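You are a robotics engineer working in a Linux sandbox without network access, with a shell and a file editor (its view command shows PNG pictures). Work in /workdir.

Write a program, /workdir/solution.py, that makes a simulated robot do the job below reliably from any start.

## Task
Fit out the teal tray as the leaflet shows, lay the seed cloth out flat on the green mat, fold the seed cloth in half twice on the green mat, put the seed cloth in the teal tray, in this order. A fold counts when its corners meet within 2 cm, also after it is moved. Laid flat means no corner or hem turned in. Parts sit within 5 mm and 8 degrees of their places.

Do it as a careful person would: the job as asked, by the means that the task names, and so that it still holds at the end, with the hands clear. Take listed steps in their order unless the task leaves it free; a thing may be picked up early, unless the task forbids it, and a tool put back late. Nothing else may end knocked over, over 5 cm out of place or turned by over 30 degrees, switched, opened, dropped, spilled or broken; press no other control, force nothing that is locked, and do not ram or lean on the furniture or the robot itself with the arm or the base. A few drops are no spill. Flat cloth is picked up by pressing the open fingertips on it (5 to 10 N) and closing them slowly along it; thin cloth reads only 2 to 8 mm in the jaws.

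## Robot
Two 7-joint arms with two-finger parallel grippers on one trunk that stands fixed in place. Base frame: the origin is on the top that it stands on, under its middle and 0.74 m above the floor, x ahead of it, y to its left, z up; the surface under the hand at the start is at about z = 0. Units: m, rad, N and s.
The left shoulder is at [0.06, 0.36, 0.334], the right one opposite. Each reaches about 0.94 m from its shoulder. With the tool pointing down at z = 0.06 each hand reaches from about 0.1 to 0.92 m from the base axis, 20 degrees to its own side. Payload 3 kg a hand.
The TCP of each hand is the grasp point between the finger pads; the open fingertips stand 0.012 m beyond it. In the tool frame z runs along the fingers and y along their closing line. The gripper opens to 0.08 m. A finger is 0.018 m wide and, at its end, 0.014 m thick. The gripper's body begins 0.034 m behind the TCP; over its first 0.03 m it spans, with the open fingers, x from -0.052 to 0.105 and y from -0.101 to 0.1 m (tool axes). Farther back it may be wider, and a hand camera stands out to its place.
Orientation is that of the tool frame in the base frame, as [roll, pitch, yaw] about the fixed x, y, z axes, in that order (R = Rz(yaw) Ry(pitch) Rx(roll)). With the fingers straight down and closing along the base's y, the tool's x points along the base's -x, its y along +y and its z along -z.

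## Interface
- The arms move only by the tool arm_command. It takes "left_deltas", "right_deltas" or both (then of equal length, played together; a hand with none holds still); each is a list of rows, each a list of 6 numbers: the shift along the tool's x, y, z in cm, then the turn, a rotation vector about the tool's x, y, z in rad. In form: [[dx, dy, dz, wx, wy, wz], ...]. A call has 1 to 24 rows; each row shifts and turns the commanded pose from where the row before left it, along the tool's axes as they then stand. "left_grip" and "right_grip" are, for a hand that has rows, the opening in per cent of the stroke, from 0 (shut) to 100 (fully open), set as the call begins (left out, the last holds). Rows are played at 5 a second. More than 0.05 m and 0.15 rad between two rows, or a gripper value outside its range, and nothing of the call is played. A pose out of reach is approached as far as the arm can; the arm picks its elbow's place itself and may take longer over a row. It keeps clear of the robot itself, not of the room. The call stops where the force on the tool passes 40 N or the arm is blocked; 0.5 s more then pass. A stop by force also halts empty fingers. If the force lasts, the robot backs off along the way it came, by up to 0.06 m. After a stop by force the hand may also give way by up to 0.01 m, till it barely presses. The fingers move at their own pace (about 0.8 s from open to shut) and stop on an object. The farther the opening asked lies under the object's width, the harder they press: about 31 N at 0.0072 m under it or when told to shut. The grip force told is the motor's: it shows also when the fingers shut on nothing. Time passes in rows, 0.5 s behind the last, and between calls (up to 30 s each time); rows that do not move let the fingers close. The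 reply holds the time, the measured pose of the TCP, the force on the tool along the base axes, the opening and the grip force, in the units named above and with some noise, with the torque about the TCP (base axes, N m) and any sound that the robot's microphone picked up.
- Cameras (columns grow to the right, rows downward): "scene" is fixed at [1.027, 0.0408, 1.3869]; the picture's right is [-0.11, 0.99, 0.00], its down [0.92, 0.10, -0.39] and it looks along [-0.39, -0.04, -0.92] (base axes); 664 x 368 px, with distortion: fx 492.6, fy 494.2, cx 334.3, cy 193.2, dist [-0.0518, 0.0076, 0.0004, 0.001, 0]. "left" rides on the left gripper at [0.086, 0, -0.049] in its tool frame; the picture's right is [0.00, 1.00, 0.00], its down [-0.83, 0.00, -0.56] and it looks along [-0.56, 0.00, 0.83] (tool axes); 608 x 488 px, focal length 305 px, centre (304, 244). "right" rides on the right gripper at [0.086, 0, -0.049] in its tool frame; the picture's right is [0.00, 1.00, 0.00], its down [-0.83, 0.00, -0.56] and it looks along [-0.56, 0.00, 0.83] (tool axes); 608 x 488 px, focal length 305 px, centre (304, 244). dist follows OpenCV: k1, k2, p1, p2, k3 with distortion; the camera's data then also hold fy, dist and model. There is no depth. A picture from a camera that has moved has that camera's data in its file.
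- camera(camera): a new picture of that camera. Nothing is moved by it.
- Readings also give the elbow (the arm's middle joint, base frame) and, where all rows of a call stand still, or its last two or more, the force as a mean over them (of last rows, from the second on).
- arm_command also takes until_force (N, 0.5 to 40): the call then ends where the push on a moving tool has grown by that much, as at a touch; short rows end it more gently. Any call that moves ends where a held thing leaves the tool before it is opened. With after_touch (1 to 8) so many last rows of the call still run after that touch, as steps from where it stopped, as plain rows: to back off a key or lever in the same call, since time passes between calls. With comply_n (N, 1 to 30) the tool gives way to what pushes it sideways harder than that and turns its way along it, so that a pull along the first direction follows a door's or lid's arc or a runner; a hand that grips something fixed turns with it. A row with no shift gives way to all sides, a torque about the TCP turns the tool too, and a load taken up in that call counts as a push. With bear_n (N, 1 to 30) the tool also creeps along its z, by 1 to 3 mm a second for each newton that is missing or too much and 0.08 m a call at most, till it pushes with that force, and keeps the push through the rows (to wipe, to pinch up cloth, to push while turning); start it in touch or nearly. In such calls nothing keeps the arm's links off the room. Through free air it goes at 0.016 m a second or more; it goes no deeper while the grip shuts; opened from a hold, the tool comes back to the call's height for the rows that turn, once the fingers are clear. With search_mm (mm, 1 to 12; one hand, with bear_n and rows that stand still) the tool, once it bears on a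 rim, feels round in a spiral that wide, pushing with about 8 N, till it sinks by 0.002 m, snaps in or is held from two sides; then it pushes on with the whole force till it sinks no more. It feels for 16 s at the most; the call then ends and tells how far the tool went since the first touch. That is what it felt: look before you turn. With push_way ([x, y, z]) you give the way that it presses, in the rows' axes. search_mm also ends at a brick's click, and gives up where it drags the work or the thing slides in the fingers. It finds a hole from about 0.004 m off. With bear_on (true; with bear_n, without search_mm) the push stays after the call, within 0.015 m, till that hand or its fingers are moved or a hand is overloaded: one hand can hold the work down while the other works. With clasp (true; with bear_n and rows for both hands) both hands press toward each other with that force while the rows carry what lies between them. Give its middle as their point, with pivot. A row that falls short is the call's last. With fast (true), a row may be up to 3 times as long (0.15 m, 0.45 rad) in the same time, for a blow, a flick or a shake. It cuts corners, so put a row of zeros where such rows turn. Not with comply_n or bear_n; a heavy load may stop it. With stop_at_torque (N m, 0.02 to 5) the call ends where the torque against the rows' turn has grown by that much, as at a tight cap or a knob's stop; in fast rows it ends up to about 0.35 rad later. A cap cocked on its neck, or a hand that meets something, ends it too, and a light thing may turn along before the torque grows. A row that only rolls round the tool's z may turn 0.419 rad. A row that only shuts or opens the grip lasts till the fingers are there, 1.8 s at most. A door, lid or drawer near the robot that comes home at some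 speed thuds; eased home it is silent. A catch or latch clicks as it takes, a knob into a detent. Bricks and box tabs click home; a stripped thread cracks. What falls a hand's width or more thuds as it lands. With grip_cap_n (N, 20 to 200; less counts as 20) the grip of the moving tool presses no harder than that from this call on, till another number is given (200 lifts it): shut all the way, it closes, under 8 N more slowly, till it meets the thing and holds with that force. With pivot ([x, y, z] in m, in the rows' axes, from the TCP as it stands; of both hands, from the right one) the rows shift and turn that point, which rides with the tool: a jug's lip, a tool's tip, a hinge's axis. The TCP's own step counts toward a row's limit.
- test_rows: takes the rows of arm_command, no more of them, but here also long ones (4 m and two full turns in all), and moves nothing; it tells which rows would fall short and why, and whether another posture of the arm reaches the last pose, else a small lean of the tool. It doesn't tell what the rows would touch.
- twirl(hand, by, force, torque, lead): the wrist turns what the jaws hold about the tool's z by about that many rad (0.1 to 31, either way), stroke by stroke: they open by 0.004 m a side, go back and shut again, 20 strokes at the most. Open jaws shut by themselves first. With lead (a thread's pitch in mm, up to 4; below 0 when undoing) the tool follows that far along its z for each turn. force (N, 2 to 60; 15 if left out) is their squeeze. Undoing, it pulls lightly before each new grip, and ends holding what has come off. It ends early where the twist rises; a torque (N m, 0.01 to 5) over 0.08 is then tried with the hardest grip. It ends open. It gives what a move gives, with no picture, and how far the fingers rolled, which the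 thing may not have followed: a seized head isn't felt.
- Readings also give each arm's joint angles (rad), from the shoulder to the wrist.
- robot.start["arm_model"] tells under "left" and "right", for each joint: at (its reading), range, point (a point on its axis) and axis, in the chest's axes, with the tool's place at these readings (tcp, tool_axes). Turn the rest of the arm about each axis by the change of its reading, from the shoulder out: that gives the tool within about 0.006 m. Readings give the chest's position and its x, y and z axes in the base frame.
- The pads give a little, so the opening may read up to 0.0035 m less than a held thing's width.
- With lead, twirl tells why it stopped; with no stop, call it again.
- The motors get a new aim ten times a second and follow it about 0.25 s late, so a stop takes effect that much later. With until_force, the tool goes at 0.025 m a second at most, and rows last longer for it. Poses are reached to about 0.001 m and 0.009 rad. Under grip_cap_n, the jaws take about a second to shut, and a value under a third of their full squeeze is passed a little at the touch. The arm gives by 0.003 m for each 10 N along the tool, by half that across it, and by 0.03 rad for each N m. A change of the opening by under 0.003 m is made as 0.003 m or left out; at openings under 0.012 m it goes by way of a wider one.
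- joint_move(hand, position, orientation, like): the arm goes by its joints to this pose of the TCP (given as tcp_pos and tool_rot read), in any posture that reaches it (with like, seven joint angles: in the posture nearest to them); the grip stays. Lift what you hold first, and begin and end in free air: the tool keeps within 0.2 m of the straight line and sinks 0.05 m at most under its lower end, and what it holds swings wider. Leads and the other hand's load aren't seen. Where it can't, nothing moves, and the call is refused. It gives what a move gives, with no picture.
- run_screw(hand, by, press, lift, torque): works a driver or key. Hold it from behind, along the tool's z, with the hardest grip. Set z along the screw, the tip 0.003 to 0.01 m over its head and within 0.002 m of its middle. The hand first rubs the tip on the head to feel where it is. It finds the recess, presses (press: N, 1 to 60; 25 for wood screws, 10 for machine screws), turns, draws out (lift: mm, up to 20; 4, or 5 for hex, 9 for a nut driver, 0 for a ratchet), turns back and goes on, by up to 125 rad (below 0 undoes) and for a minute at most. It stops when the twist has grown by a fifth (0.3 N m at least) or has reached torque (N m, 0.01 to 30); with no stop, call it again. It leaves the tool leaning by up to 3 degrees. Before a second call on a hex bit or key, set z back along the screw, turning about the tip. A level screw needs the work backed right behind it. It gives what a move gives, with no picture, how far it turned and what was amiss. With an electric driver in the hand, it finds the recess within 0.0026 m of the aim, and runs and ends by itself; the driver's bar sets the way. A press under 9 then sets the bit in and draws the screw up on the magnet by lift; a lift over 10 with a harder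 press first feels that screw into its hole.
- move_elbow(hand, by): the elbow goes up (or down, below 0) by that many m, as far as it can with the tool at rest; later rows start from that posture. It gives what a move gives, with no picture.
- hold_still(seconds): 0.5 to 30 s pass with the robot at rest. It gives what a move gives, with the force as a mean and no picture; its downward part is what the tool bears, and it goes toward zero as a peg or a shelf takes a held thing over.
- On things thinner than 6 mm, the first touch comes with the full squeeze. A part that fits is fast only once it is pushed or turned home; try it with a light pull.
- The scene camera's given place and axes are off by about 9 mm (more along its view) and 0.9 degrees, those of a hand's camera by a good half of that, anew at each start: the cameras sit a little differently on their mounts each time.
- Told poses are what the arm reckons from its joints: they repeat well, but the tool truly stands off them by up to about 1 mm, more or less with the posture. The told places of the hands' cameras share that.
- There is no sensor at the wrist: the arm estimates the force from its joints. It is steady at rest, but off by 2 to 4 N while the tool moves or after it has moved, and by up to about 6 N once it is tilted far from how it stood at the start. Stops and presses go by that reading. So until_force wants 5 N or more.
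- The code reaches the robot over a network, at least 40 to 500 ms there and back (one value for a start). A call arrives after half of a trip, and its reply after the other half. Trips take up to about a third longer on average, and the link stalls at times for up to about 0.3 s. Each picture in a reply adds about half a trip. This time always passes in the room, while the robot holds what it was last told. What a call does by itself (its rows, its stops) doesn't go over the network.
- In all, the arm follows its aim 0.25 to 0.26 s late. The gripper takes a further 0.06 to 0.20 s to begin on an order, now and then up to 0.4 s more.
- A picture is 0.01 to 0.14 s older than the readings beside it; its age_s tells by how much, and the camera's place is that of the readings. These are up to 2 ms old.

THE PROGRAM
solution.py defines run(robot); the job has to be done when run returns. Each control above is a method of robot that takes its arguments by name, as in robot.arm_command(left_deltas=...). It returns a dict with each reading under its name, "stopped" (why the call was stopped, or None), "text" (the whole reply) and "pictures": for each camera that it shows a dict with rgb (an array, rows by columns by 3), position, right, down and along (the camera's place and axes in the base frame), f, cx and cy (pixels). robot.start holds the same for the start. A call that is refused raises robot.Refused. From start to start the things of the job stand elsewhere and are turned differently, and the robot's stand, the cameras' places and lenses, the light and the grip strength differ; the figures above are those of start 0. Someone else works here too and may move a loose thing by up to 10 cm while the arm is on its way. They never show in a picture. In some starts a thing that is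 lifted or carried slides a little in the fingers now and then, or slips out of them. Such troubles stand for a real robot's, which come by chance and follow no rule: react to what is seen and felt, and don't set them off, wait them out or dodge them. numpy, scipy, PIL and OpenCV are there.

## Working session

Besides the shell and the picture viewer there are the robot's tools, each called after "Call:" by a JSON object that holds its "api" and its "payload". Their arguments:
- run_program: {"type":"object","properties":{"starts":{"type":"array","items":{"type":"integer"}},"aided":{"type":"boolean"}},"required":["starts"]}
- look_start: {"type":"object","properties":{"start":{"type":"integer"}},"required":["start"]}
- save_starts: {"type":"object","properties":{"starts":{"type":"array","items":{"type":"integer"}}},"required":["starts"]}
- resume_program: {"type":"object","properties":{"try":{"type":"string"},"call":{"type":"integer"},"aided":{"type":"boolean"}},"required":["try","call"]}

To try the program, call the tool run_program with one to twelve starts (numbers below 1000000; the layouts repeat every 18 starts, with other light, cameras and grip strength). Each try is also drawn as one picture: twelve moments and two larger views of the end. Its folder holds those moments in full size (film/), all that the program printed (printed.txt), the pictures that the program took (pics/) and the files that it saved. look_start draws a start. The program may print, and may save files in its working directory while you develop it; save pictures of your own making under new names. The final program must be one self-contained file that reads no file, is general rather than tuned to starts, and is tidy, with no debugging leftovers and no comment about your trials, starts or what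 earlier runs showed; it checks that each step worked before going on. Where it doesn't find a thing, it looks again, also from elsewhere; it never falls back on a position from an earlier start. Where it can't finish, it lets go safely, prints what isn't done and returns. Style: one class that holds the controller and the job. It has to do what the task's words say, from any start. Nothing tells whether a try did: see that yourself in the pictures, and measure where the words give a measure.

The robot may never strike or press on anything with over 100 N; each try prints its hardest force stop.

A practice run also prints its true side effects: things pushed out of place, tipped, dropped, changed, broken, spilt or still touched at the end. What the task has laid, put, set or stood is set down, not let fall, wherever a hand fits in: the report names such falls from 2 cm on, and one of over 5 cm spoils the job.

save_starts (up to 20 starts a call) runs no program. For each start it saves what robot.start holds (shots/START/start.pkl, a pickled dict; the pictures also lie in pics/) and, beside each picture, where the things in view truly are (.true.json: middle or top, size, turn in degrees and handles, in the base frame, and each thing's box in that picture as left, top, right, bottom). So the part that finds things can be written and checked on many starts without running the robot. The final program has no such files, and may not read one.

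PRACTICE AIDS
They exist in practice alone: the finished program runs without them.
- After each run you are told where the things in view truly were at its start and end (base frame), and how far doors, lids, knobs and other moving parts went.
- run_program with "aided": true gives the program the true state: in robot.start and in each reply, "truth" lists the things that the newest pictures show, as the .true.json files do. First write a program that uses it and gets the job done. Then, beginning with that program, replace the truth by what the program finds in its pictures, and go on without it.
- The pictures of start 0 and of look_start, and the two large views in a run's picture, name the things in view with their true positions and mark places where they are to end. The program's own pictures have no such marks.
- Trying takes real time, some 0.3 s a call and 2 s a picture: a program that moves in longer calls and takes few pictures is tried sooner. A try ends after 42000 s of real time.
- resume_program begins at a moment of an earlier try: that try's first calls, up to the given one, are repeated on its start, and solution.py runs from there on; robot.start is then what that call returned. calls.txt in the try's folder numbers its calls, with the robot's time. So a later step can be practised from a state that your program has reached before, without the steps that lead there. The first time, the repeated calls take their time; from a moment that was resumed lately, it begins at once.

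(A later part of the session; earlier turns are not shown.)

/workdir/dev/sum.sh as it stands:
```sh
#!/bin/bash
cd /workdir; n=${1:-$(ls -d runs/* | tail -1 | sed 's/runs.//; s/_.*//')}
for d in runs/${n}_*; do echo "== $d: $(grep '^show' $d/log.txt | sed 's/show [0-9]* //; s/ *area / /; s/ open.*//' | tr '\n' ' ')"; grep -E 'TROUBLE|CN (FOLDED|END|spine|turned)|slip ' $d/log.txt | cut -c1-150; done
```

```bash
cd /workdir && cat src/c_parts_vision.py; cat src/b_vision.py
```

```text
# ---------------------------------------------------------------- the tray and its parts
# A thing's place is [x, y, z, yaw, pitch, roll] of its middle; a label's is that of its plate.

FIXED = 1e-5


def tealness(view):
    red, blue = chroma(view.rgb, 0.8)
    return hide_fingers(view, ramp(red - blue, 0.15, 0.6))


def yellowness(view):
    red, blue = chroma(view.rgb, 0.8)
    return hide_fingers(view, np.clip(blue, 0.15, 0.6) * ramp(red, 0.1, 0.02))


def brownness(view):
    red, blue = chroma(view.rgb, 0.8)
    return hide_fingers(view, ramp(blue - red, 0.2, 0.36))


def whiteness(view):
    logs = np.log(cv2.GaussianBlur(view.rgb, (0, 0), 0.7) + 4)
    return cv2.morphologyEx(2 * logs.min(-1) - logs.max(-1), cv2.MORPH_CLOSE, np.ones((9, 9)))


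def mean_map(views, images, grid, z):
    """What the views show, on average, on a level plane."""
    maps = np.array([sample(image, project(view, at(grid, z)), np.nan) for view, image in zip(views, images)])
    return (np.nansum(maps, 0) / np.maximum(np.isfinite(maps).sum(0), 1)).astype(np.float32)


def covered(cells, yaw, size, pitch):
    return ramp(size[:2] / 2 - np.abs(cells @ turned(yaw)[:2, :2]), -pitch / 2, pitch / 2).prod(-1).astype(np.float32)


def find_box(maps, grid, size, degrees):
    """The rectangle that holds most in one of some level maps ({z: map}): its mean there, and its place."""
    pitch = grid[1, 0, 0] - grid[0, 0, 0]
    reach = np.ceil(np.hypot(*size[:2]) / 2 / pitch) * pitch
    cells = table_grid((-reach, -reach), (reach + pitch / 2,) * 2, pitch)
    found = []
    for yaw in np.radians(np.arange(-degrees, degrees, 3)):
        kernel = covered(cells, yaw, size, pitch)
        for z, level in maps.items():
            scores = cv2.filter2D(level, -1, kernel / kernel.sum(), borderType=cv2.BORDER_CONSTANT)
            found.append((scores.max(), pose(grid.reshape(-1, 2)[scores.argmax()], z, yaw)))
    return max(found, key=lambda option: option[0])


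def box_edges(eye, size, inset=0.003, middle=(0.0, 0.0, 0.0), tops_only=False):
    """Points, tangents and outward ways along the edges that make a box's outline, in its thing's axes."""
    parts = [np.zeros((3, 0, 3))]
    for i, a, b in product(range(3), (-1, 1), (-1, 1)):
        along, first, second = np.roll(np.eye(3), -i, 0) * [[1], [a], [b]]
        shows = [(eye - middle) @ normal > size @ np.abs(normal) / 2 for normal in (first, second)]
        if shows[0] != shows[1] and size[i] > 2 * inset and (not tops_only or (first + second)[2] > 0):
            steps = np.linspace(-1, 1, int(np.clip(size[i] / 0.004, 6, 30)))[:, None] * (size[i] / 2 - inset)
            parts.append(np.broadcast_arrays(middle + steps * along + (first + second) * size / 2, along, first + second))
    return np.concatenate(parts, 1)


def fit_thing(edges_from, views, images, guess, slack, reaches, least):
    """The place at which a thing's outline fits the pictures, and the share of it that fits."""
    place = guess = np.array(guess, float)
    for reach in reaches:
        edges = [edges_from((view.place - place[:3]) @ turned(*place[3:])) for view in views]

        def model(trial):
            axes = turned(*trial[3:]).T
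            return [(view, points @ axes + trial[:3], *(ways @ axes)) for view, (points, *ways) in zip(views, edges)]

        place, share = fit_edges(model, place, guess, slack, images, reach, least)
    return place, share


def fit_tray(views, guess):
    return fit_thing(lambda eye: box_edges(eye, TRAY, 0.02, tops_only=True), views, [tealness(view) for view in views],
                     guess, [0.01, 0.01, FIXED, 0.05, FIXED, FIXED], (14, 6, 3, 2), 0.15)


def fit_lath(views, images, guess, slack, reaches=(10, 5, 3, 2), size=LATH):
    return fit_thing(lambda eye: box_edges(eye, size), views, images, guess, slack, reaches, 0.05)


def fit_label(view, guess, slack, sunk):
    """Fit the label, of whose pointed stake so much is out of sight."""
    def edges_from(eye):
        edges = np.concatenate([box_edges(eye, PLATE), box_edges(eye, STAKE, 0.002, (0.0, 0.0, STAKE[2] / 2 - PLATE_HEIGHT))], 1)
        aside, up = np.abs(edges[0, :, 1]), edges[0, :, 2] + PLATE_HEIGHT
        joint = (np.abs(up - STAKE[2]) < 0.001) & (aside < STAKE[1] / 2 + 0.001)
        edges[0, up < 0.001, 1] *= 0.3
        return edges[:, ~joint & (np.abs(up - 0.004) > 0.003) & (up > sunk - 0.001)]

    return fit_thing(edges_from, [view], [whiteness(view)], guess, slack, (14, 7, 4, 2), 0.15)


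def locate_tray(views, grid):
    """The tray's place, or None."""
    votes = [np.where(yellowness(view) > 0.3, np.nan, 2 * ramp(tealness(view), 0.2, 0.5) - 1) for view in views]
    score, guess = find_box({TRAY[2] / 2: mean_map(views, votes, grid, 0.025)}, grid, TRAY, 45)
    place, share = fit_tray(views, guess)
    return place if score > 0.15 and share > 0.4 else None


def locate_pocket(view, tray):
    """The middle of the pocket's dark slot, or None if it is not about where the tray has it."""
    cells = table_grid((-0.0065, -0.0125), (0.0065, 0.0125), 0.00025)
    spots = tray[:2] + (POCKET + cells) @ turned(tray[3])[:2, :2].T
    green = sample(np.ascontiguousarray(view.rgb[..., 1]), project(view, at(spots, POCKET_THROAT)))
    light = cv2.blur(green, (57, 11))[5:-5, 28:-28]
    if light.min() > 0.6 * np.median(green):
        return None
    return spots[5:-5, 28:-28].reshape(-1, 2)[light.argmin()]


def locate_board(views, grid):
    """The place of the board that the parts come on, or None."""
    images = [brownness(view) for view in views]
    score, guess = find_box({BOARD[2] / 2: mean_map(views, images, grid, BOARD[2])}, grid, BOARD, 90)
    place, _ = fit_thing(lambda eye: box_edges(eye, BOARD, 0.01), views, images, guess,
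                         [0.005, 0.005, FIXED, 0.03, FIXED, FIXED], (8, 3), 0.2)
    return place if score > 0.5 else None


def locate_laths(views, grid, allowed, seats):
    """The places of up to four laths, the clearest first; seats are places where they may well be."""
    images = [yellowness(view) for view in views]
    maps = {z: allowed * mean_map(views, [ramp(image, 0.3, 0.45) for image in images], grid, z) for z in (0.008, 0.022, 0.036)}
    laths = []
    for _ in range(4):
        score, guess = find_box(maps, grid, LATH, 90)
        if score < 0.22:
            break
        fits = [fit_lath(views, images, seat, [0.003, 0.003, 0.002, 0.02, 0.02, 0.1], (5, 3, 2))
                for seat in seats if np.linalg.norm((seat - guess)[:2]) < 0.02]
        if not fits or fits[0][1] < 0.5:
            fits += [fit_lath(views, images, [*guess[:5], roll], [0.01, 0.01, 0.008, 0.05, 0.06, 0.3])
                     for roll in (0.0, -0.7, 0.7, np.pi / 2)]
        place, share = max(fits, key=lambda fit: fit[1] - 0.06 * abs(np.sin(fit[0][5])))
        if share > 0.3:
            place[2] = max(place[2] + 0.001, np.abs(turned(*place[3:])[2, 1:]) @ LATH[1:] / 2)
            laths.append(np.append(place[:5], wrap(place[5], np.pi)))
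        left = 1 - covered(grid - guess[:2], guess[3], LATH + 0.022, 0.004)
        maps = {z: level * left for z, level in maps.items()}
    return laths


def lath_ends(lath):
    return lath[:3] + np.outer([-1, 1], turned(*lath[3:])[:, 0]) * LATH[0] / 2


def slot_of(lath, tray):
    """The slot that a lath sits in, or None."""
    ends = (lath_ends(lath) - at(tray, TRAY_FLOOR + LATH[2] / 2)) @ turned(tray[3])
    slot = min(SLOTS, key=lambda across: abs(across - ends[:, 1].mean()))
    seated = np.abs(ends[:, 1] - slot).max() < 0.004 and abs(ends[:, 0].mean()) < 0.008 and ends[:, 2].max() < 0.009
    return slot if seated and abs(lath[5]) < 0.5 else None


# ---------------------------------------------------------------- pictures

def make_view(picture, hand, opening):
    """A pinhole view: the picture, and its camera's place and axes as the robot tells them."""
    rgb = np.asarray(picture["rgb"], np.float32)
    f, cx, cy = picture["f"], picture["cx"], picture["cy"]
    if picture.get("dist") is not None:
        lens = np.array([[f, 0, cx], [0, picture.get("fy", f), cy], [0, 0, 1.0]])
        ideal = np.array([[f, 0, cx], [0, f, cy], [0, 0, 1.0]])
        rgb = cv2.undistort(rgb, lens, np.asarray(picture["dist"], float), None, ideal)
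    axes = Rotation.from_matrix(np.column_stack([picture[k] for k in ("right", "down", "along")]))
    return SimpleNamespace(hand=hand, opening=opening, rgb=rgb, place=np.asarray(picture["position"], float),
                           axes=axes.as_matrix(), f=f, centre=np.array([cx, cy], float))


def remounted(view, offset):
    """The view with its camera shifted and turned in its own axes."""
    return SimpleNamespace(**{**vars(view), "place": view.place + view.axes @ offset[:3],
                              "axes": view.axes @ Rotation.from_rotvec(offset[3:]).as_matrix()})


def seen_from_hand(view, p):
    """The view in the upright axes of a hand at a pose."""
    axes = tool_axes(p) @ FLIP
    return SimpleNamespace(**{**vars(view), "place": (view.place - p[:3]) @ axes, "axes": axes.T @ view.axes})


def project(view, points):
    local = (np.asarray(points, float) - view.place) @ view.axes
    return view.centre + view.f * local[..., :2] / np.maximum(local[..., 2:], 1e-4)


def on_plane(view, pixels, z=0.0):
    """Where the rays of some pixels meet a level plane."""
    rays = at((np.asarray(pixels, float) - view.centre) / view.f, 1.0) @ view.axes.T
    return view.place + rays * (z - view.place[2]) / np.minimum(rays[..., 2:], -1e-3)


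def sample(image, pixels, fill=0.0):
    pixels = np.clip(pixels, -1e4, 1e4).astype(np.float32)
    return cv2.remap(image, pixels[..., 0], pixels[..., 1], cv2.INTER_LINEAR,
                     borderMode=cv2.BORDER_CONSTANT, borderValue=(fill,) * 4)


def chroma(rgb, blur=1.0):
    """log(G/R) and log(G/B): colour without brightness."""
    logs = np.log(cv2.GaussianBlur(rgb, (0, 0), blur) + 4.0)
    return logs[..., 1] - logs[..., 0], logs[..., 1] - logs[..., 2]


def mat_mask(rgb):
    red, blue = chroma(rgb, 1.5)
    return (red > 0.1) & (red + blue > 0.25) & (red - blue < 0.46)


def finger_mask(view):
    """The part of a hand's picture where its own fingers can be."""
    v, u = np.indices(view.rgb.shape[:2])
    below = (v - view.centre[1]) / view.f
    rise = ramp(below, 0.3, 0.8)
    aside = np.abs(u - view.centre[0]) / view.f * (0.095 - 0.045 * rise) - view.opening / 2
    return (below > 0.22) & (aside > -0.017) & (aside < 0.022 + 0.008 * rise)


def table_grid(low, high, pitch):
    """The places of the cells of a map of the table."""
    axes = [np.arange(a, b, pitch) for a, b in zip(low, high)]
    return np.stack(np.meshgrid(*axes, indexing="ij"), -1)


def contour_of(mask, grid):
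    """The outline of a map's largest patch, in metres, or None."""
    found = cv2.findContours(mask.astype(np.uint8), cv2.RETR_EXTERNAL, cv2.CHAIN_APPROX_NONE)[0]
    if not found:
        return None
    cells = max(found, key=cv2.contourArea)[:, 0]
    return grid[cells[:, 1], cells[:, 0]]


def area_of(polygon):
    return 0.5 * float(cross(polygon, np.roll(polygon, -1, 0)).sum())


def find_edges(view, image, points, tangents, outward, reach, least):
    """Look across a model's edges for the steepest outward fall of an image (NaN is unseen).

    Returns the pixels found, the edges' normals in the picture, which points found one and which are in view.
    """
    pixels = project(view, points)
    along = unit(project(view, points + 1e-3 * tangents) - pixels)
    normals = along[:, ::-1] * [1, -1]
    normals *= np.sign(((project(view, points + 1e-3 * outward) - pixels) * normals).sum(1))[:, None]
    steps = np.arange(-reach - 2, reach + 2.01, 0.5)
    line = pixels[:, None] + steps[:, None] * normals[:, None]
    profile = np.mean([sample(image, line + k * along[:, None], np.nan) for k in (-2, -1, 0, 1, 2)], 0)
    seen = np.isfinite(profile).all(1)
    profile = cv2.GaussianBlur(np.nan_to_num(profile), (7, 1), 1.2, borderType=cv2.BORDER_REPLICATE)
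    fall = profile[:, :-6] - profile[:, 6:]
    best = fall[:, 1:-1].argmax(1) + 1
    before, peak, after = (fall[np.arange(len(best)), best + k] for k in (-1, 0, 1))
    shift = np.clip(0.5 * (before - after) / np.minimum(before - 2 * peak + after, -1e-9), -1, 1)
    found = seen & (peak > least) & (peak >= np.maximum(before, after))
    return pixels + (steps[best + 3] + 0.5 * shift)[:, None] * normals, normals, found, seen


def fit_edges(model, params, guess, slack, images, reach, least):
    """One round of fitting a model's edges to pictures, looking so many pixels to either side.

    model(params) lists (view, points, tangents, outward) for each image; slack is how far each
    parameter may well be from the guess. Returns the parameters and the share of edge that fits.
    """
    hits = [find_edges(view, image, *edges, reach, least) for (view, *edges), image in zip(model(params), images)]

    def misses(trial):
        return np.concatenate([((project(view, points) - pixels) * normals).sum(1)[found]
                               for (view, points, *_), (pixels, normals, found, _) in zip(model(trial), hits)])

    params = least_squares(lambda trial: np.append(misses(trial), (trial - guess) / slack), params,
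                           x_scale=slack, loss="cauchy", f_scale=max(0.5, reach / 4), max_nfev=25).x
    return params, np.sum(np.abs(misses(params)) < 1.2) / max(20, sum(seen.sum() for *_, seen in hits))


def hide_fingers(view, image):
    return np.where(finger_mask(view), np.nan, image).astype(np.float32)


# ---------------------------------------------------------------- the mat and the cameras' mounts

def locate_mat(views):
    """The mat's middle, turn and size, roughly, or None."""
    grid = table_grid((0.15, -0.6), (0.9, 0.6), 0.003)
    green = np.any([sample(mat_mask(v.rgb).astype(np.float32), project(v, at(grid, 0.0))) > 0.5 for v in views], 0)
    edge = contour_of(cv2.morphologyEx(green.astype(np.uint8), cv2.MORPH_OPEN, np.ones((7, 7))), grid)
    if edge is None or abs(area_of(edge)) < 0.06:
        return None
    centre, size, degrees = cv2.minAreaRect(edge.astype(np.float32))
    return np.array([*centre, wrap(np.radians(degrees), np.pi / 2), np.mean(size)])


def calibrate(views, mat):
    """Find the mat and how each hand's camera truly sits, from views of the mat's edges."""
    gains = {}
    for hand in HANDS:
        green = np.vstack([v.rgb[mat_mask(v.rgb)] for v in views if v.hand == hand])
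        logs = np.log(np.median(green, 0) + 4.0)
        red, blue = logs[1] - logs[[0, 2]] - MAT_CHROMA
        gains[hand] = np.exp([red, 0.0, blue]).astype(np.float32)
    images = []
    for view in views:
        rgb = view.rgb * gains[view.hand]
        red, blue = chroma(rgb)
        greenness = (rgb[..., 1] - 0.5 * (rgb[..., 0] + rgb[..., 2])) / np.median(rgb[mat_mask(rgb)][:, 1])
        other = cv2.dilate(((red > 0.5) | (red < -0.13)).astype(np.uint8), np.ones((3, 3))) > 0
        images.append(hide_fingers(view, np.where(other, np.nan, greenness)))

    def model(params):
        edges = outline(rectangle(params[12:14], params[14], params[15], params[16]), 40, 0.01)
        mounts = dict(zip(HANDS, params[:12].reshape(2, 6)))
        return [(remounted(view, mounts[view.hand]), *edges) for view in views]

    params = guess = np.array([0.0] * 12 + [*mat, mat[3]])
    for reach in (16, 8, 3, 2):
        params, share = fit_edges(model, params, guess, ([0.006] * 3 + [0.012] * 3) * 2 + [0.05] * 5, images, reach, 0.05)
    mounts = dict(zip(HANDS, params[:12].reshape(2, 6)))
    return gains, mounts, np.append(params[12:15], params[15:].mean()), share
```

```bash
cd /workdir && for d in runs/041_*; do echo == $d; grep -E "in hand \[ ?[0-9]" $d/log.txt | head -7 | cut -c1-90; done; cat dev/tools.py
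```

```text
== runs/041_start0
   in hand [39.6 -0.3 -8.8 -2.3  8.1  0. ] 0.79 -9.0
   in hand [ 40.1  -0.6 -15.3  -8.    3.3   0. ] 0.8 -15.0
   in hand [ 39.5  -0.6 -11.6 -12.6   4.6   0. ] 0.79 -11.5
   in hand [38.9 -0.3 -9.7 -4.2  1.1  0. ] 0.82 -9.1
   in hand [1.2, 0.1, -6.4, -9.1, -114.0, -1.9] 0.89 [ 0.1 -1. ]
== runs/041_start1
   in hand [40.   0.5 -9.8  9.9 -1.  -0. ] 0.68 -9.0
   in hand [ 38.1   0.1 -14.   -0.6  79.2  -0. ] 0.79 -10.7
   in hand [ 38.9  -0.2 -10.2   2.1  33.5  -0. ] 0.71 -9.0
   in hand [38.7 -0.1 -9.5  3.6 26.1 -0. ] 0.68 -9.0
   in hand [38.5  0.5 -9.3  4.8 21.6 -0. ] 0.71 -9.0
   in hand [40.3  0.9 -9.6  3.6  5.9 -0. ] 0.75 -9.0
   in hand [ 38.7  -0.2 -12.5   1.4  73.3  -0. ] 0.79 -9.0
== runs/041_start11
   in hand [37.4  0.8 -8.5 -2.  44.5  0. ] 0.88 -9.0
   in hand [37.9  0.4 -8.8 -7.  12.4  0. ] 0.93 -9.2
   in hand [ 42.6   0.5 -10.8   3.   17.7  -0. ] 1.0 -11.1
   in hand [38.5  0.3 -8.1 -6.7 22.1  0. ] 0.96 -9.0
== runs/041_start12
   in hand [43.8 -0.4 -9.2 -2.8  2.4  0. ] 0.79 -9.1
   in hand [42.   0.1 -8.  -0.3  8.3  0. ] 0.71 -9.0
   in hand [ 43.6  -0.4 -10.7  -1.4   1.5   0. ] 0.75 -10.5
   in hand [ 38.7  -0.9  -9.1 -14.4  36.1   0. ] 0.82 -9.0
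   in hand [0.9, 0.2, -4.5, 0.9, -115.6, -17.4] 0.95 [ 0.6 -0.9]
== runs/041_start13
   in hand [41.   0.4 -8.8 -5.2 12.1 -0. ] 1.0 -9.0
   in hand [39.7  0.3 -9.  -7.2 10.5  0. ] 1.0 -9.0
   in hand [36.8  0.1 -8.7 -9.3 15.   0. ] 1.0 -9.0
   in hand [39.4  0.2 -8.8 -3.1 11.9  0. ] 1.0 -9.0
== runs/041_start14
   in hand [ 40.7   0.6 -10.   -2.5   2.3   0. ] 0.79 -9.4
   in hand [41.1  0.2 -8.7 -2.7  8.9  0. ] 0.79 -9.0
   in hand [ 39.    0.5 -11.   -6.5  66.4   0. ] 0.79 -9.0
   in hand [39.2  0.3 -9.5 -5.5 11.6  0. ] 0.79 -9.5
   in hand [0.3, 0.7, -5.3, -18.2, -117.7, 1.2] 0.97 [ 0.2 -0.3]
== runs/041_start3
   in hand [38.8  0.  -8.4 -0.7 19.   0. ] 0.79 -9.0
   in hand [39.3  0.1 -8.9 -2.8 13.7  0. ] 0.79 -9.0
   in hand [39.2  0.  -9.5  0.3 50.1 -0. ] 1.0 -9.0
   in hand [37.8  0.1 -9.4 -3.1 30.1  0. ] 0.79 -9.0
== runs/041_start4
   in hand [40.6  0.5 -8.6 -8.4  2.   0. ] 0.71 -9.0
   in hand [39.2  1.  -8.9  0.4 12.8 -0. ] 0.73 -9.2
   in hand [39.1  1.1 -8.1 -0.2  8.3  0. ] 0.73 -9.0
   in hand [40.8  1.5 -9.   2.4 -9.5 -0. ] 0.68 -9.0
   in hand [40.6  1.2 -8.5 -3.1 13.3  0. ] 0.71 -9.0
   in hand [39.3  1.1 -7.7  1.7 -2.1  0. ] 0.73 -9.0
   in hand [0.8, 0.8, -5.5, 2.7, -123.1, -1.4] 0.95 [ 0.5 -0.7]
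== runs/041_start7
   in hand [39.9  2.2 -9.4 12.4  8.  -0. ] 0.67 -9.0
   in hand [42.7  0.4 -8.9  2.  28.7  0. ] 0.69 -9.0
   in hand [39.7  2.7 -9.7 20.3 13.9 -0. ] 0.63 -9.1
   in hand [ 39.1   3.1 -16.8  33.2  64.8   0. ] 0.79 -9.3
   in hand [ 39.6   2.8 -10.5  20.1  13.7  -0. ] 0.64 -9.8
   in hand [ 38.7   3.8 -13.3  34.2  53.7   0. ] 0.71 -9.0
   in hand [ 39.1   3.6 -12.8  28.7  48.9   0. ] 0.71 -9.0
== runs/041_start9
   in hand [41.4  0.7 -9.  -2.6 14.4  0. ] 1.0 -9.7
   in hand [38.1  0.3 -8.1 -9.1 17.4  0. ] 1.0 -9.0
   in hand [ 38.8   0.3  -8.8 -14.8  11.8   0. ] 1.0 -9.0
   in hand [ 39.8   0.4  -8.9 -13.5  15.7   0. ] 1.0 -9.5
   in hand [0.2, 0.9, -4.4, 3.6, -26.9, -3.6] 0.86 [ 1.3 -0.4]
import json, cv2, numpy as np, glob, pickle
def load(path):
    path = path.replace('.png', '')
    d = json.load(open(path + '.json'))
    d = {k: np.array(v) if isinstance(v, list) else v for k, v in d.items()}
    d['rgb'] = cv2.imread(path + '.png')[..., ::-1].copy()
    return d
def truth(i):
    out = []; seen = set()
    for c in ['scene', 'right', 'left']:
        for t in json.load(open(f'/workdir/shots/{i%18}/pics/000_{c}.true.json'))['things']:
            t.pop('box', None); k = json.dumps(t)
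            if k not in seen: seen.add(k); out.append(t)
    return out
def mat_y(i):
    return {0:.005,1:.005,2:.055,3:.005,4:.055,5:-.095,6:.005,7:-.095,8:.005,9:.005,10:.055,11:.055,12:-.095,13:.005,14:.005,15:.005,16:.005,17:.055}[i%18]
def tile(ims, cols):
    H=max(i.shape[0] for i in ims);W=max(i.shape[1] for i in ims)
    rows=(len(ims)+cols-1)//cols
    M=np.zeros((rows*H,cols*W,3),np.uint8)
    for k,i in enumerate(ims):
        if i.ndim==2: i=np.dstack([i]*3)
        M[k//cols*H:k//cols*H+i.shape[0],k%cols*W:k%cols*W+i.shape[1]]=i
    return M
def save(name, rgb): cv2.imwrite(name, np.ascontiguousarray(rgb[..., ::-1]) if rgb.ndim==3 else rgb)
def pics(run, cam=''):
    return sorted((f for f in glob.glob(f'/workdir/runs/{run}/pics/*{cam}.png') if '/000_' not in f), key=lambda f: int(f.split('/')[-1].split('_')[0]))
def source():
    g = {}
    exec(''.join(open(f).read() for f in sorted(glob.glob('/workdir/src/*.py'))), g)
    return g
def views(n, run='029'):
    d = pickle.load(open(f'/workdir/runs/{run}_start{n}/views.pkl', 'rb'))
    for v in d['views']: v.rgb = v.rgb.astype(np.float32)
    return d
class Run:
    """Calibrated views of a run's pictures."""
    def __init__(s, run, g):
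        s.g, s.run = g, run
        V = [g['make_view'](load(f), 'left' if 'left' in f else 'right', 0.08) for f in pics(run)[:6]]
        s.gains, s.mounts, s.mat, _ = g['calibrate'](V, g['locate_mat'](V[:2]))
    def view(s, name, opening=0.08):
        f = name if '/' in name else f'/workdir/runs/{s.run}/pics/{name}.png'
        g = s.g; hand = 'left' if 'left' in f else 'right'
        v = g['make_view'](load(f), hand, opening)
        M = np.array([[0, 1, 0], [-0.829, 0, -0.559], [-0.559, 0, 0.829]]).T
        A = v.axes @ M.T; tcp = v.place - A @ g['CAMERA_MOUNT']
        pitch, roll, yaw = g['Rotation'].from_matrix(A @ g['FLIP']).as_euler('yxz')
        v.rgb = np.where(v.rgb.min(-1, keepdims=True) > 250, v.rgb, v.rgb * s.gains[hand])
        v = g['remounted'](v, s.mounts[hand]); v.tcp = g['pose'](tcp, tcp[2], yaw, -pitch, roll)
        return v
def overlay(g, v, pts, scale=3, box=None):
    px = g['project'](v, pts); lo = np.maximum(px.min(0) - 25, 0).astype(int); hi = (px.max(0) + 25).astype(int)
    im = cv2.resize(np.clip(v.rgb, 0, 255).astype(np.uint8)[lo[1]:hi[1], lo[0]:hi[0]], None, fx=scale, fy=scale, interpolation=cv2.INTER_CUBIC)
    for p in px: cv2.circle(im, tuple(np.round((p - lo + 0.5) * scale - 0.5).astype(int).tolist()), 1, (255, 0, 0), -1)
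    return im
```

```bash
cd /workdir && for d in runs/041_*; do echo == $d; grep -E "SHORT|stopped" $d/log.txt | grep -v "changed by as much" | cut -c1-260 | head -12; done
```

```text
== runs/041_start0
 486.6 SHORT left [ 0.395 -0.073  0.047 -0.304  0.     0.   ] off 229 [ 0.31  0.03  0.43  2.25 -0.02  0.9  -0.12] [0.129, 0.3021, 0.6478] 
 486.6 SHORT right [ 0.643 -0.125  0.047  2.993  0.     0.   ] off 211 [ 0.41  0.18  0.02  2.06 -0.04  0.89 -1.95] [0.185, -0.304, 0.6309] 
 487.4 SHORT left [ 0.395 -0.073  0.022 -0.304  0.     0.   ] off 251 [ 0.3   0.03  0.43  2.25 -0.01  0.89 -0.12] [0.1299, 0.302, 0.648] 
 487.4 SHORT right [ 0.643 -0.125  0.022  2.993  0.    -0.   ] off 224 [ 0.4   0.2   0.03  2.07 -0.04  0.87 -1.98] [0.1909, -0.302, 0.628] 
 616.2 SHORT left [ 0.406 -0.09   0.047 -0.6    0.     0.   ] off 237 [ 0.62  0.04  0.11  2.22 -0.02  0.9  -0.32] [0.1319, 0.298, 0.6468] 
 616.2 SHORT right [ 0.668 -0.13   0.047  2.996  0.     0.   ] off 210 [ 0.09  0.24  0.35  2.01 -0.13  0.91 -1.89] [0.2059, -0.3189, 0.6232] 
 619.4 SHORT left [ 0.406 -0.09   0.022 -0.6    0.     0.   ] off 217 [-0.1   0.18  0.87  2.24 -0.19  0.82 -0.09] [0.173, 0.3082, 0.636] 
 619.4 SHORT right [ 0.668 -0.13   0.022  2.996  0.    -0.   ] off 187 [ 0.08  0.33  0.35  2.   -0.18  0.82 -1.99] [0.2338, -0.3181, 0.6071] 
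 625.9 SHORT left [ 0.458  0.01   0.317 -0.977 -0.019  0.002] off 90 [-0.39  0.21  1.13  2.24 -0.26  0.85 -0.07] [0.1811, 0.3292, 0.636] 
 625.9 SHORT right [ 6.180e-01 -1.020e-01  2.900e-01  2.517e+00 -2.100e-02  2.000e-03] off 67 [ 0.04  0.34  0.43  1.94 -0.21  0.89 -1.94] [0.2352, -0.319, 0.6059] 
== runs/041_start1
 124.3 SHORT left [0.502 0.155 0.084 0.096 0.001 0.   ] off 1 [ 0.49  0.3  -0.05  2.44  0.04  0.4   0.5 ] [0.214, 0.2829, 0.6119] stopped in row 3 (left hand): the held thing left the tool; the commanded pose is now the measured one
 227.9 SHORT right [0.555 0.079 0.031 0.    0.    0.   ] off 4 [ 1.03  0.81 -0.32  1.73  0.39  0.67  0.48] [0.228, -0.131, 0.495] stopped in row 5 (right hand): the held thing left the tool; the commanded pose is now the measured one
 822.3 SHORT left [ 0.487  0.016  0.026 -1.549  0.     0.006] off 12 [ 0.84  0.6  -0.14  2.18  0.21  0.37 -1.02] [0.2319, 0.1839, 0.5489] stopped in row 1 (left hand): the arm was blocked (arm near the other arm); the commanded pose is now the measured one
 822.3 SHORT right [ 0.494 -0.145  0.027  1.596  0.003 -0.006] off 12 [ 0.47  0.49 -0.01  2.4   0.02  0.24 -1.15] [0.2578, -0.2599, 0.5742] stopped in row 1 (left hand): the arm was blocked (arm near the other arm); the commanded pose is now the measured one
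 822.3 lifted    l [487  16  14] F[-1  0  1] w2.7 g22 | r [ 494 -145   15] F[-2  1  0] w2.3 g21 | stopped in row 1 (left hand): the arm was blocked (arm near the other arm); the commanded pose is now the meas rt908
== runs/041_start11
  64.2 lowered   l [508 453  17] F[-1 -1  0] w23.4 g20 | stopped in row 10 (left hand): the force on the tool passed its limit at 40 N (the readings are from after the rt63
 671.8 SHORT left [ 0.41   0.202  0.026 -1.601  0.    -0.   ] off 12 [ 0.22  0.38  0.1   2.7  -0.46  0.08 -0.83] [0.2461, 0.31, 0.598] stopped in row 1 (left hand): the force on the tool passed its limit at 47 N (the readings are from after the stop); the comm
 671.8 SHORT right [ 0.414 -0.054  0.026  1.709 -0.005 -0.005] off 12 [ 0.38  0.5   0.25  2.43 -0.52  0.26 -0.61] [0.258, -0.26, 0.5738] stopped in row 1 (left hand): the force on the tool passed its limit at 47 N (the readings are from after the stop); the co
 671.8 lifted    l [410 201  14] F[-1  0  3] w2.4 g20 | r [414 -53  14] F[-2  0 -2] w2.7 g20 | stopped in row 1 (left hand): the force on the tool passed its limit at 47 N (the readings are from after the  rt1354
== runs/041_start12
 125.0 SHORT right [ 0.51  -0.215  0.031  0.     0.     0.   ] off 22 [ 0.71  0.39 -0.34  2.45  0.4   0.34  0.03] [0.2241, -0.2549, 0.5961] stopped in row 4 (right hand): the held thing left the tool; the commanded pose is now the measured one
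== runs/041_start13
== runs/041_start14
  52.2 SHORT left [ 0.513  0.12   0.201 -0.057 -0.25   0.   ] off 2 [ 0.65  0.19 -0.2   2.15  0.15  1.04  0.31] [0.1809, 0.2882, 0.629] stopped in row 6 (left hand): the held thing left the tool; the commanded pose is now the measured one
== runs/041_start3
  47.1 SHORT right [0.556 0.111 0.031 0.    0.    0.   ] off 37 [ 0.82  0.77 -0.06  1.64  0.06  0.74  0.72] [0.255, -0.161, 0.505] stopped in row 3 (right hand): the held thing left the tool; the commanded pose is now the measured one
== runs/041_start4
1192.4 pinch     l [408 219  14] F[-3  2 10] w2.6 g37 | r [438 -44  15] F[ 1 -1  7] w2.6 g37 | stopped in row 4 (left hand): the force on the tool passed its limit at 60 N (the readings are from after the  rt1840
== runs/041_start7
 929.3 SHORT right [ 0.576 -0.041  0.047  3.413  0.     0.   ] off 10 [ 0.46  0.62  0.1   2.   -0.09  0.54 -2.8 ] [0.2801, -0.241, 0.5441] 
 989.8 pinch     l [463 -20  14] F[1 0 1] w11.7 g1 | r [ 425 -212   12] F[2 1 0] w2.3 g34 | stopped in row 3 (right hand): the force on the tool passed its limit at 58 N (the readings are from after the rt1171
1173.0 pinch     l [401  24  14] F[-2  0  0] w7.0 g0 | r [ 406 -250   13] F[1 0 1] w44.1 g0 | stopped in row 1 (right hand): the force on the tool passed its limit at 57 N (the readings are from after the rt1717
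1190.0 pressed   l [387  25  14] F[-2  1  2] w44.1 g0 | r [ 407 -250   14] F[0 1 4] w44.1 g0 | stopped in row 6 (right hand): the force on the tool passed its limit at 64 N (the readings are from after the rt1741
1191.8 pinch     l [410  25  14] F[-2  2  7] w2.3 g34 | r [ 409 -227   14] F[-1 -1  8] w2.3 g34 | stopped in row 4 (right hand): the force on the tool passed its limit at 59 N (the readings are from after the rt1748
== runs/041_start9
 437.3 SHORT right [ 0.574 -0.002  0.047  1.015  0.     0.   ] off 8 [ 0.77  0.66 -0.15  1.91  0.19  0.57 -0.53] [0.255, -0.1889, 0.5328] 
```

```bash
cd /workdir && cat dev/mont.py; dev/sum.sh 041 | cut -c1-220; python3 dev/mont.py v/a.png 6 0.62 runs/041_start0/show_*.png runs/041_start3/show_*.png
```

```text
import sys,cv2,numpy as np
out=sys.argv[1]; cols=int(sys.argv[2]); sc=float(sys.argv[3])
ims=[]
for f in sys.argv[4:]:
    i=cv2.imread(f)
    i=cv2.resize(i,None,fx=sc,fy=sc,interpolation=cv2.INTER_CUBIC if sc>1 else cv2.INTER_AREA)
    cv2.putText(i,'/'.join(f.split('/')[-3:]).replace('/pics','').replace('.png',''),(3,14),0,0.5,(0,0,255),1)
    ims.append(i)
H=max(i.shape[0] for i in ims);W=max(i.shape[1] for i in ims)
rows=(len(ims)+cols-1)//cols
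M=np.zeros((rows*H,cols*W,3),np.uint8)
for k,i in enumerate(ims): M[k//cols*H:k//cols*H+i.shape[0],k%cols*W:k%cols*W+i.shape[1]]=i
cv2.imwrite(out,M)
== runs/041_start0:  0.12  0.38  0.37  0.88  0.88  0.91  0.97  0.89  0.97  0.97  0.65  0.96 
TROUBLE a lath could not be taken
TROUBLE the cloth would not lie flat
== runs/041_start1:  0.12  0.35  0.41  0.73  0.97 FLAT 0.98 fold 0.98 fold 0.49 stack 0.33 end 
TROUBLE a lath could not be taken
TROUBLE what was held slipped from the fingers
   CN FOLDED pairs [[6, 3, -9], [74, -35, -5]] max 82 0.018
   CN FOLDED [436, 6, 3] [[-3, -88, 5], [-20, 96, -2], [19, 61, -2], [5, -68, -2]] max 185 0.038
   CN spine [430, 8, 3] [[-11, -90, 4], [-13, 103, -2], [23, 58, -2], [1, -70, -2]] max 193 0.038
   CN turned [489, 32, 3] [[-67, -54, 0], [68, 77, 2], [44, 33, -2], [-45, -56, -2]] max 189 0.077
   CN END [563, 237, 10] [[36, -87, 6], [-47, 75, -6], [-14, 69, -8], [25, -56, 8]] max 182 0.054
== runs/041_start11:  0.14  0.30  0.96  0.86  0.92  0.64  0.63  0.57  0.45  0.84  1.00 FLAT 0.99 fold 0.99 fold 0.50 stack 0.29 end 
   CN FOLDED pairs [[26, 1, -15], [-59, -31, -16]] max 69 0.019
   CN FOLDED [434, 10, 5] [[-18, 37, -4], [-5, -19, 11], [21, -33, -2], [2, 15, -4]] max 80 0.033
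   CN spine [428, 12, 5] [[-16, 38, -4], [-4, -19, 8], [18, -36, -1], [1, 16, -4]] max 81 0.046
   CN turned [515, 41, 3] [[4, 43, -2], [-9, -17, -1], [1, -41, 3], [5, 15, -2]] max 84 0.093
   CN END [586, 286, 19] [[-8, 37, -1], [7, -14, 5], [9, -40, -1], [-8, 16, -2]] max 79 0.051
== runs/041_start12:  0.13  0.46  0.66  0.98 FLAT 1.00 fold 1.00 fold 0.49 stack 0.32 end 
   CN FOLDED pairs [[-1, -5, -1], [-4, 11, -4]] max 12 0.015
   CN FOLDED [427, -110, 3] [[58, 50, 4], [16, -62, -1], [0, -72, -2], [-75, 84, -2]] max 174 0.045
   CN spine [420, -108, 1] [[64, 47, 0], [13, -67, 0], [-6, -75, 0], [-70, 94, 0]] max 181 0.044
   CN turned [451, -90, 2] [[60, -21, -1], [-41, -52, 3], [-59, -47, -1], [40, 118, -1]] max 192 0.073
   CN END [548, 127, 8] [[-11, 54, -8], [29, -67, 8], [29, -82, 3], [-47, 95, -4]] max 193 0.061
== runs/041_start13:  0.13  0.30  0.30  0.95 FLAT 1.01 fold 1.01 fold 0.50 stack 0.25 end 
   CN FOLDED pairs [[33, 8, -2], [35, 3, -1]] max 35 0.013
   CN FOLDED [426, -36, 3] [[-15, 31, -2], [-11, 15, 4], [21, -28, 0], [5, -17, -2]] max 69 0.038
   CN spine [411, -32, 1] [[-13, 24, 0], [-12, 18, 0], [17, -26, 0], [8, -14, 1]] max 58 0.049
   CN turned [565, 2, 1] [[-4, 28, 1], [-5, 22, 0], [9, -29, 0], [0, -21, 0]] max 58 0.088
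   CN END [602, 231, 16] [[-12, 12, -4], [-12, 20, 2], [15, -21, 1], [11, -12, 2]] max 49 0.044
== runs/041_start14:  0.14  0.34  0.43  0.34  0.85 FLAT 1.00 fold 1.00 fold 0.49 stack 0.31 end 
TROUBLE what was held slipped from the fingers
   CN FOLDED pairs [[1, 0, -4], [0, 0, 0]] max 41 0.017
   CN FOLDED pairs [[25, 39, -2], [-13, -61, -3]] max 62 0.054
   CN spine pairs [[26, 41, -2], [0, 0, 0]] max 63 0.051
   CN turned pairs [[40, 22, -1], [-9, -46, -4]] max 47 0.085
   CN END pairs [[0, 0, 0], [-50, 76, -16]] max 92 0.06
== runs/041_start3:  0.12  0.32  0.33  0.32  0.38  0.43  0.98  0.95  0.90  0.96  0.88  0.92 
 433.0 slip      l [390 173 396] F[ 1 -2 -1] w10.4 g25 | r [ 391 -159  397] F[0 1 1] w3.1 g27 |  rt544
TROUBLE the cloth would not lie flat
== runs/041_start4:  0.12  0.35  0.60  0.98  0.98  0.93  0.95  0.94  0.91  0.97  0.97  0.96 
TROUBLE the lath is no longer where it was seen
TROUBLE the cloth would not lie flat
== runs/041_start7:  0.12  0.36  0.38  0.80  0.94  0.78  0.98  0.95  0.99  1.00  0.80  0.86 
TROUBLE a lath could not be taken
TROUBLE the laths are not all in their slots
 964.0 slip      l [390  72 396] F[-2  0  0] w2.3 g34 | r [ 390 -262  397] F[1 2 0] w2.3 g34 |  rt1102
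TROUBLE the cloth would not lie flat
== runs/041_start9:  0.15  0.31  0.82  1.00  0.96  0.91  0.94  1.00  0.97  0.95  0.86  0.95 
TROUBLE a lath could not be taken
TROUBLE the cloth would not lie flat
```

View /workdir/v/a.png

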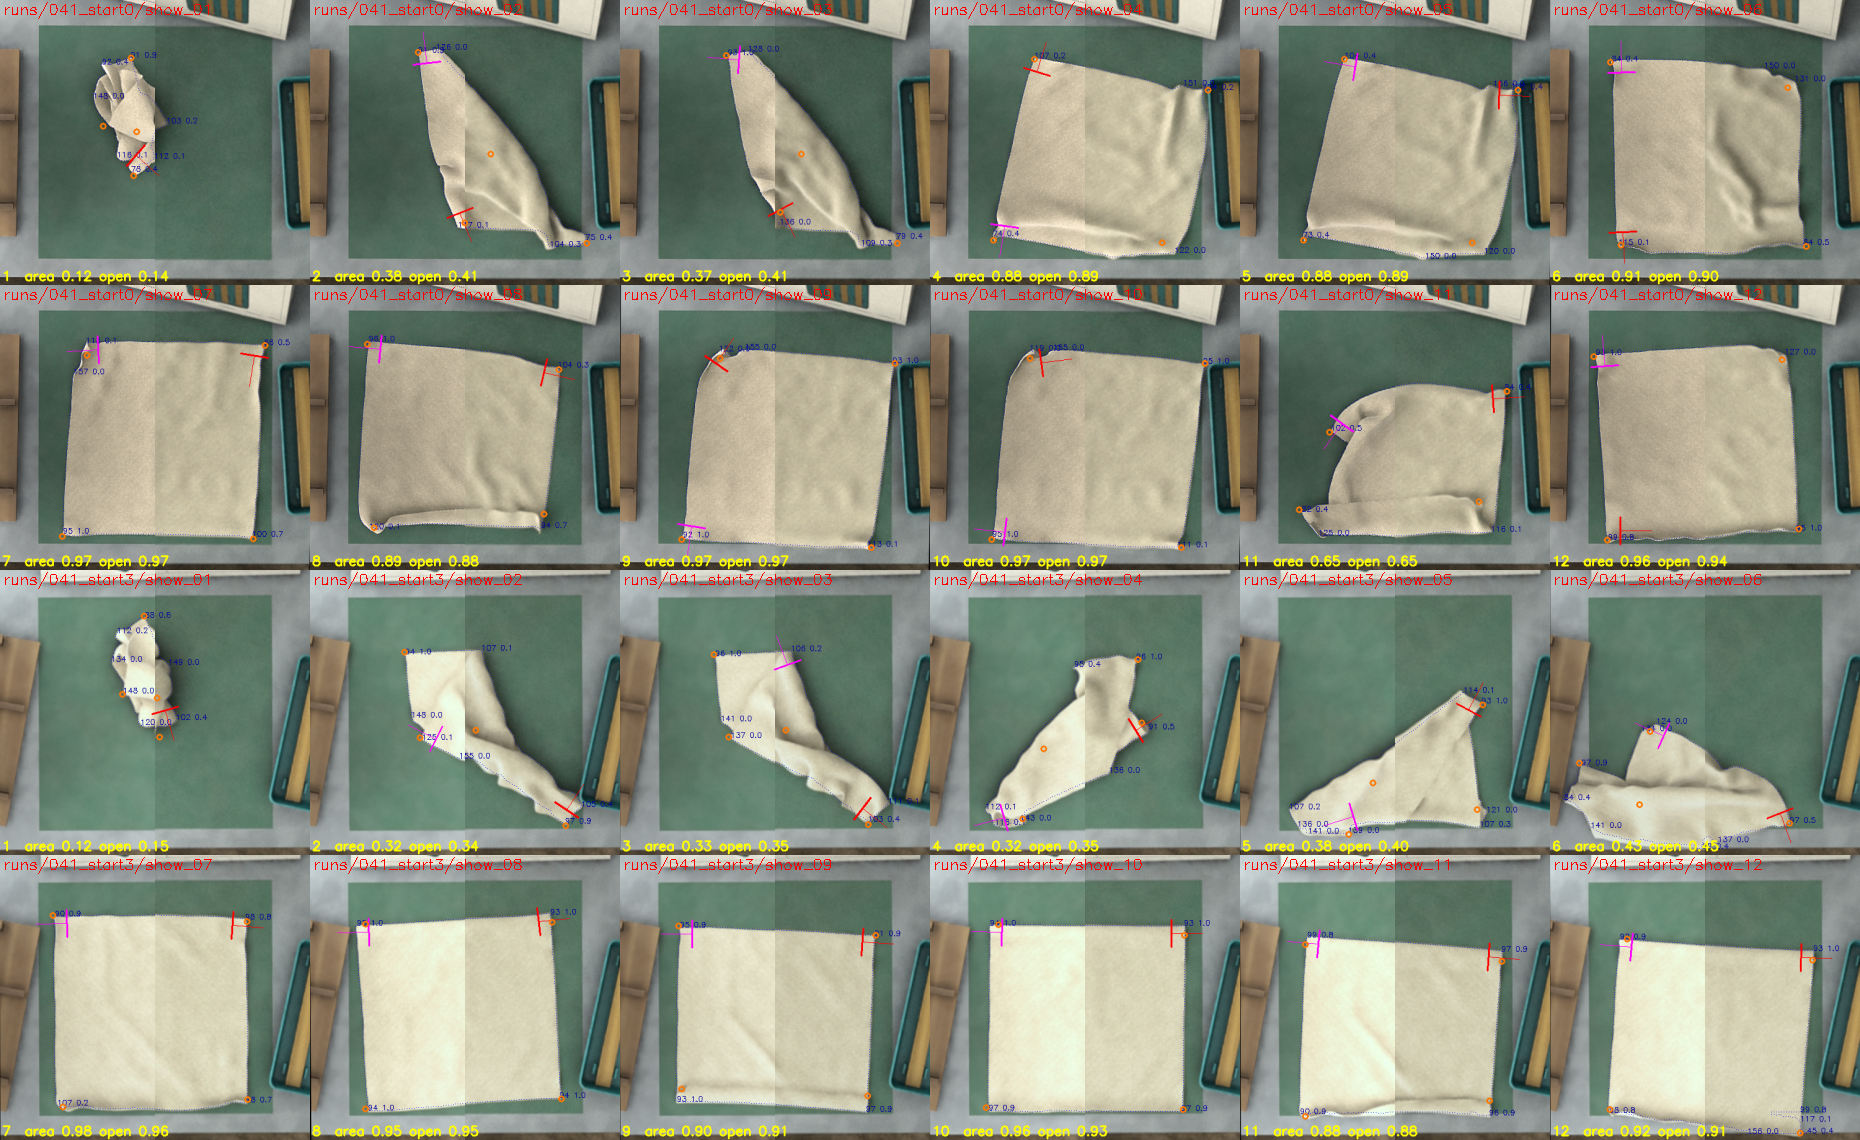

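```bash
cd /workdir && for r in 016 017 018 019 020 021 022 023 024 025 026 027 028; do for d in runs/${r}_*; do echo "== $d $(grep -c . $d/log.txt)"; grep -E "corners|CN|pairs" $d/log.txt | tail -3 | cut -c1-150; done; done 2>/dev/null | head -90; cat dev/x4.py
```

```text
== runs/016_start10 6
   corners [[383, 211, 3], [401, -100, 1], [714, -78, 8], [696, 229, 1]] 0.99 0.01
== runs/017_start10 30
== runs/018_start10 16
== runs/019_start10 25
   corners [[383, 211, 3], [401, -100, 1], [714, -78, 8], [696, 229, 1]] 0.99 0.01
   corners [[437, 214, 6], [437, -99, 3], [437, -99, 1], [441, 215, 4]] 0.51 0.013
   corners [[419, 23, 1], [435, -15, 6], [434, -14, 4], [437, -11, 1]] 0.27 0.025
== runs/020_start10 16
   corners [[437, 214, 6], [437, -99, 3], [437, -99, 1], [441, 215, 4]] 0.51 0.013
   corners [[470, -37, 2], [459, -36, 3], [457, -37, 1], [479, -48, 1]] 0.27 0.023
== runs/021_start10 13
   corners [[463, -20, 1], [475, -45, 2], [471, -43, 1], [467, -25, 1]] 0.26 0.024
== runs/022_start10 5
== runs/023_start10 25
   corners [[464, 28, 1], [473, -7, 2], [470, -6, 1], [472, 11, 1]] 0.26 0.029
   corners [[463, 330, 5], [462, 337, 16], [459, 323, 15], [466, 325, 5]] 0.26 0.026
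== runs/024_start10 6
== runs/025_start10 8
== runs/026_start10 23
   corners [[348, 106, 6], [567, -116, 2], [569, -115, 1], [350, 111, 4]] 0.51 0.015
== runs/027_start10 21
   corners [[466, -20, 7], [491, -23, 3], [477, -19, 2], [466, -14, 6]] 0.26 0.03
== runs/028_start10 21
   corners [[418, -20, 10], [432, -22, 4], [422, -20, 4], [417, -11, 9]] 0.26 0.03

def shifted(p, v): return p + [v[0], v[1], 0, 0, 0, 0]
def fold(job, points, yaws, out, length, depth, opening, hang, inset):
    hands = list(points)
    P = {h: pose(points[h] - (depth - opening / 2) * out, 0.022, yaws[h]) for h in hands}
    job.move({h: [raised(P[h], 0.14), raised(P[h], 0.02)] for h in hands}, opening=opening)
    job.move(P, step=0.02); job.stay(hands, 5, bear_n=8); LOG('pressed', job)
    job.move({h: shifted(job.aim[h], -out * opening / 2) for h in hands}, step=0.012, rest=2, opening=0.0, bear_n=8); LOG('pinch', job)
    job.move({h: raised(job.aim[h], 0.04) for h in hands}, opening=0.0, step=0.02); LOG('lifted', job); SNAP(job, 'lifted', hands)
    if min(job.width(h) for h in hands) < 0.0005: return False
    mid = np.mean([job.aim[h][:2] for h in hands], 0); off = {h: job.aim[h][:2] - mid for h in hands}
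    Q = lambda h, s, z: pose(hang + s * out + off[h], TIP + z, yaws[h])
    free = length - depth
    job.move({h: [Q(h, -0.08, 0.17), Q(h, 0, free + 0.02)] for h in hands}, rest=4)
    job.move({h: [Q(h, -0.17, free - 0.14), Q(h, -0.235, free - length / 2)] for h in hands}, step=0.03)
    job.move({h: Q(h, -0.14, free - length / 2 - 0.03) for h in hands}, step=0.025, rest=2); LOG('turned', job)
    side = np.array([-out[1], out[0]])
    views = {h: job.look(h) for h in hands}; SNAP(job, 'look', hands)
    ends = {}
    for h in hands:
        e = cloth_outline([views[h]], job.mat, job.leaflet, (job.aim[h][:2] + 0.03 * out, out))
        for sg in ((1, -1) if len(hands) == 1 else (np.sign(off[h] @ side),)):
            ends[sg] = e[np.argmax(e @ (out + sg * side))]
    NOTE('ends', ends)
    e = unit(ends[1] - ends[-1]); out2 = np.array([e[1], -e[0]]); c = (ends[1] + ends[-1]) / 2; turn = wrap(heading(out2) - heading(out))
    R = lambda h, s, z: pose(c + (s - depth) * out2 + (off[h] @ side) * e, TIP + z, yaws[h] + turn)
    job.move({h: [R(h, -0.035, 0.035), R(h, 0.0, 0.014)] for h in hands}, step=0.015)
    job.stay(hands, 6, bear_n=6); LOG('down', job); SNAP(job, 'down', hands)
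    job.move({h: shifted(job.aim[h], out2 * opening / 2) for h in hands}, step=0.012, rest=2, opening=opening, bear_n=6); LOG('open', job); SNAP(job, 'open', hands)
    job.move({h: raised(job.aim[h], 0.1) for h in hands})
    SHOW(job, job.see_cloth())
    return True

def run(robot):
    job = RESUME(robot)
    c = CORNERS(job)
    o = np.argsort(-c[:, 0]); far = c[o[:2]]; far = far[np.argsort(-far[:, 1])]
    e = unit(far[0] - far[1]); out = np.array([e[1], -e[0]])
    if not fold(job, {h: p - SIDE[h] * 0.02 * e for h, p in zip(HANDS, far)}, {h: heading(-SIDE[h] * e) for h in HANDS}, out, CLOTH, DEPTH, OPENING, job.mat[:2] + [0.15, 0], 0.02): return
    edge = job.see_cloth() if 0 else pickle.load(open('show_01.pkl', 'rb'))['edge']
    a, b = edge[np.argmax(edge @ [1, 1])], edge[np.argmax(edge @ [-1, 1])]
    e = unit(a - b); out = np.array([-e[1], e[0]])
    job.move({'right': pose(job.mat[:2] + [0, -0.42], 0.3, np.pi / 2)})
    fold(job, {'left': (a + b) / 2}, {'left': -np.pi + heading(e)}, out, CLOTH, DEPTH, OPENING, np.array([(a + b)[0] / 2, job.mat[1] + 0.12]), 0.078)
DEPTH, OPENING = 0.05, 0.042
```

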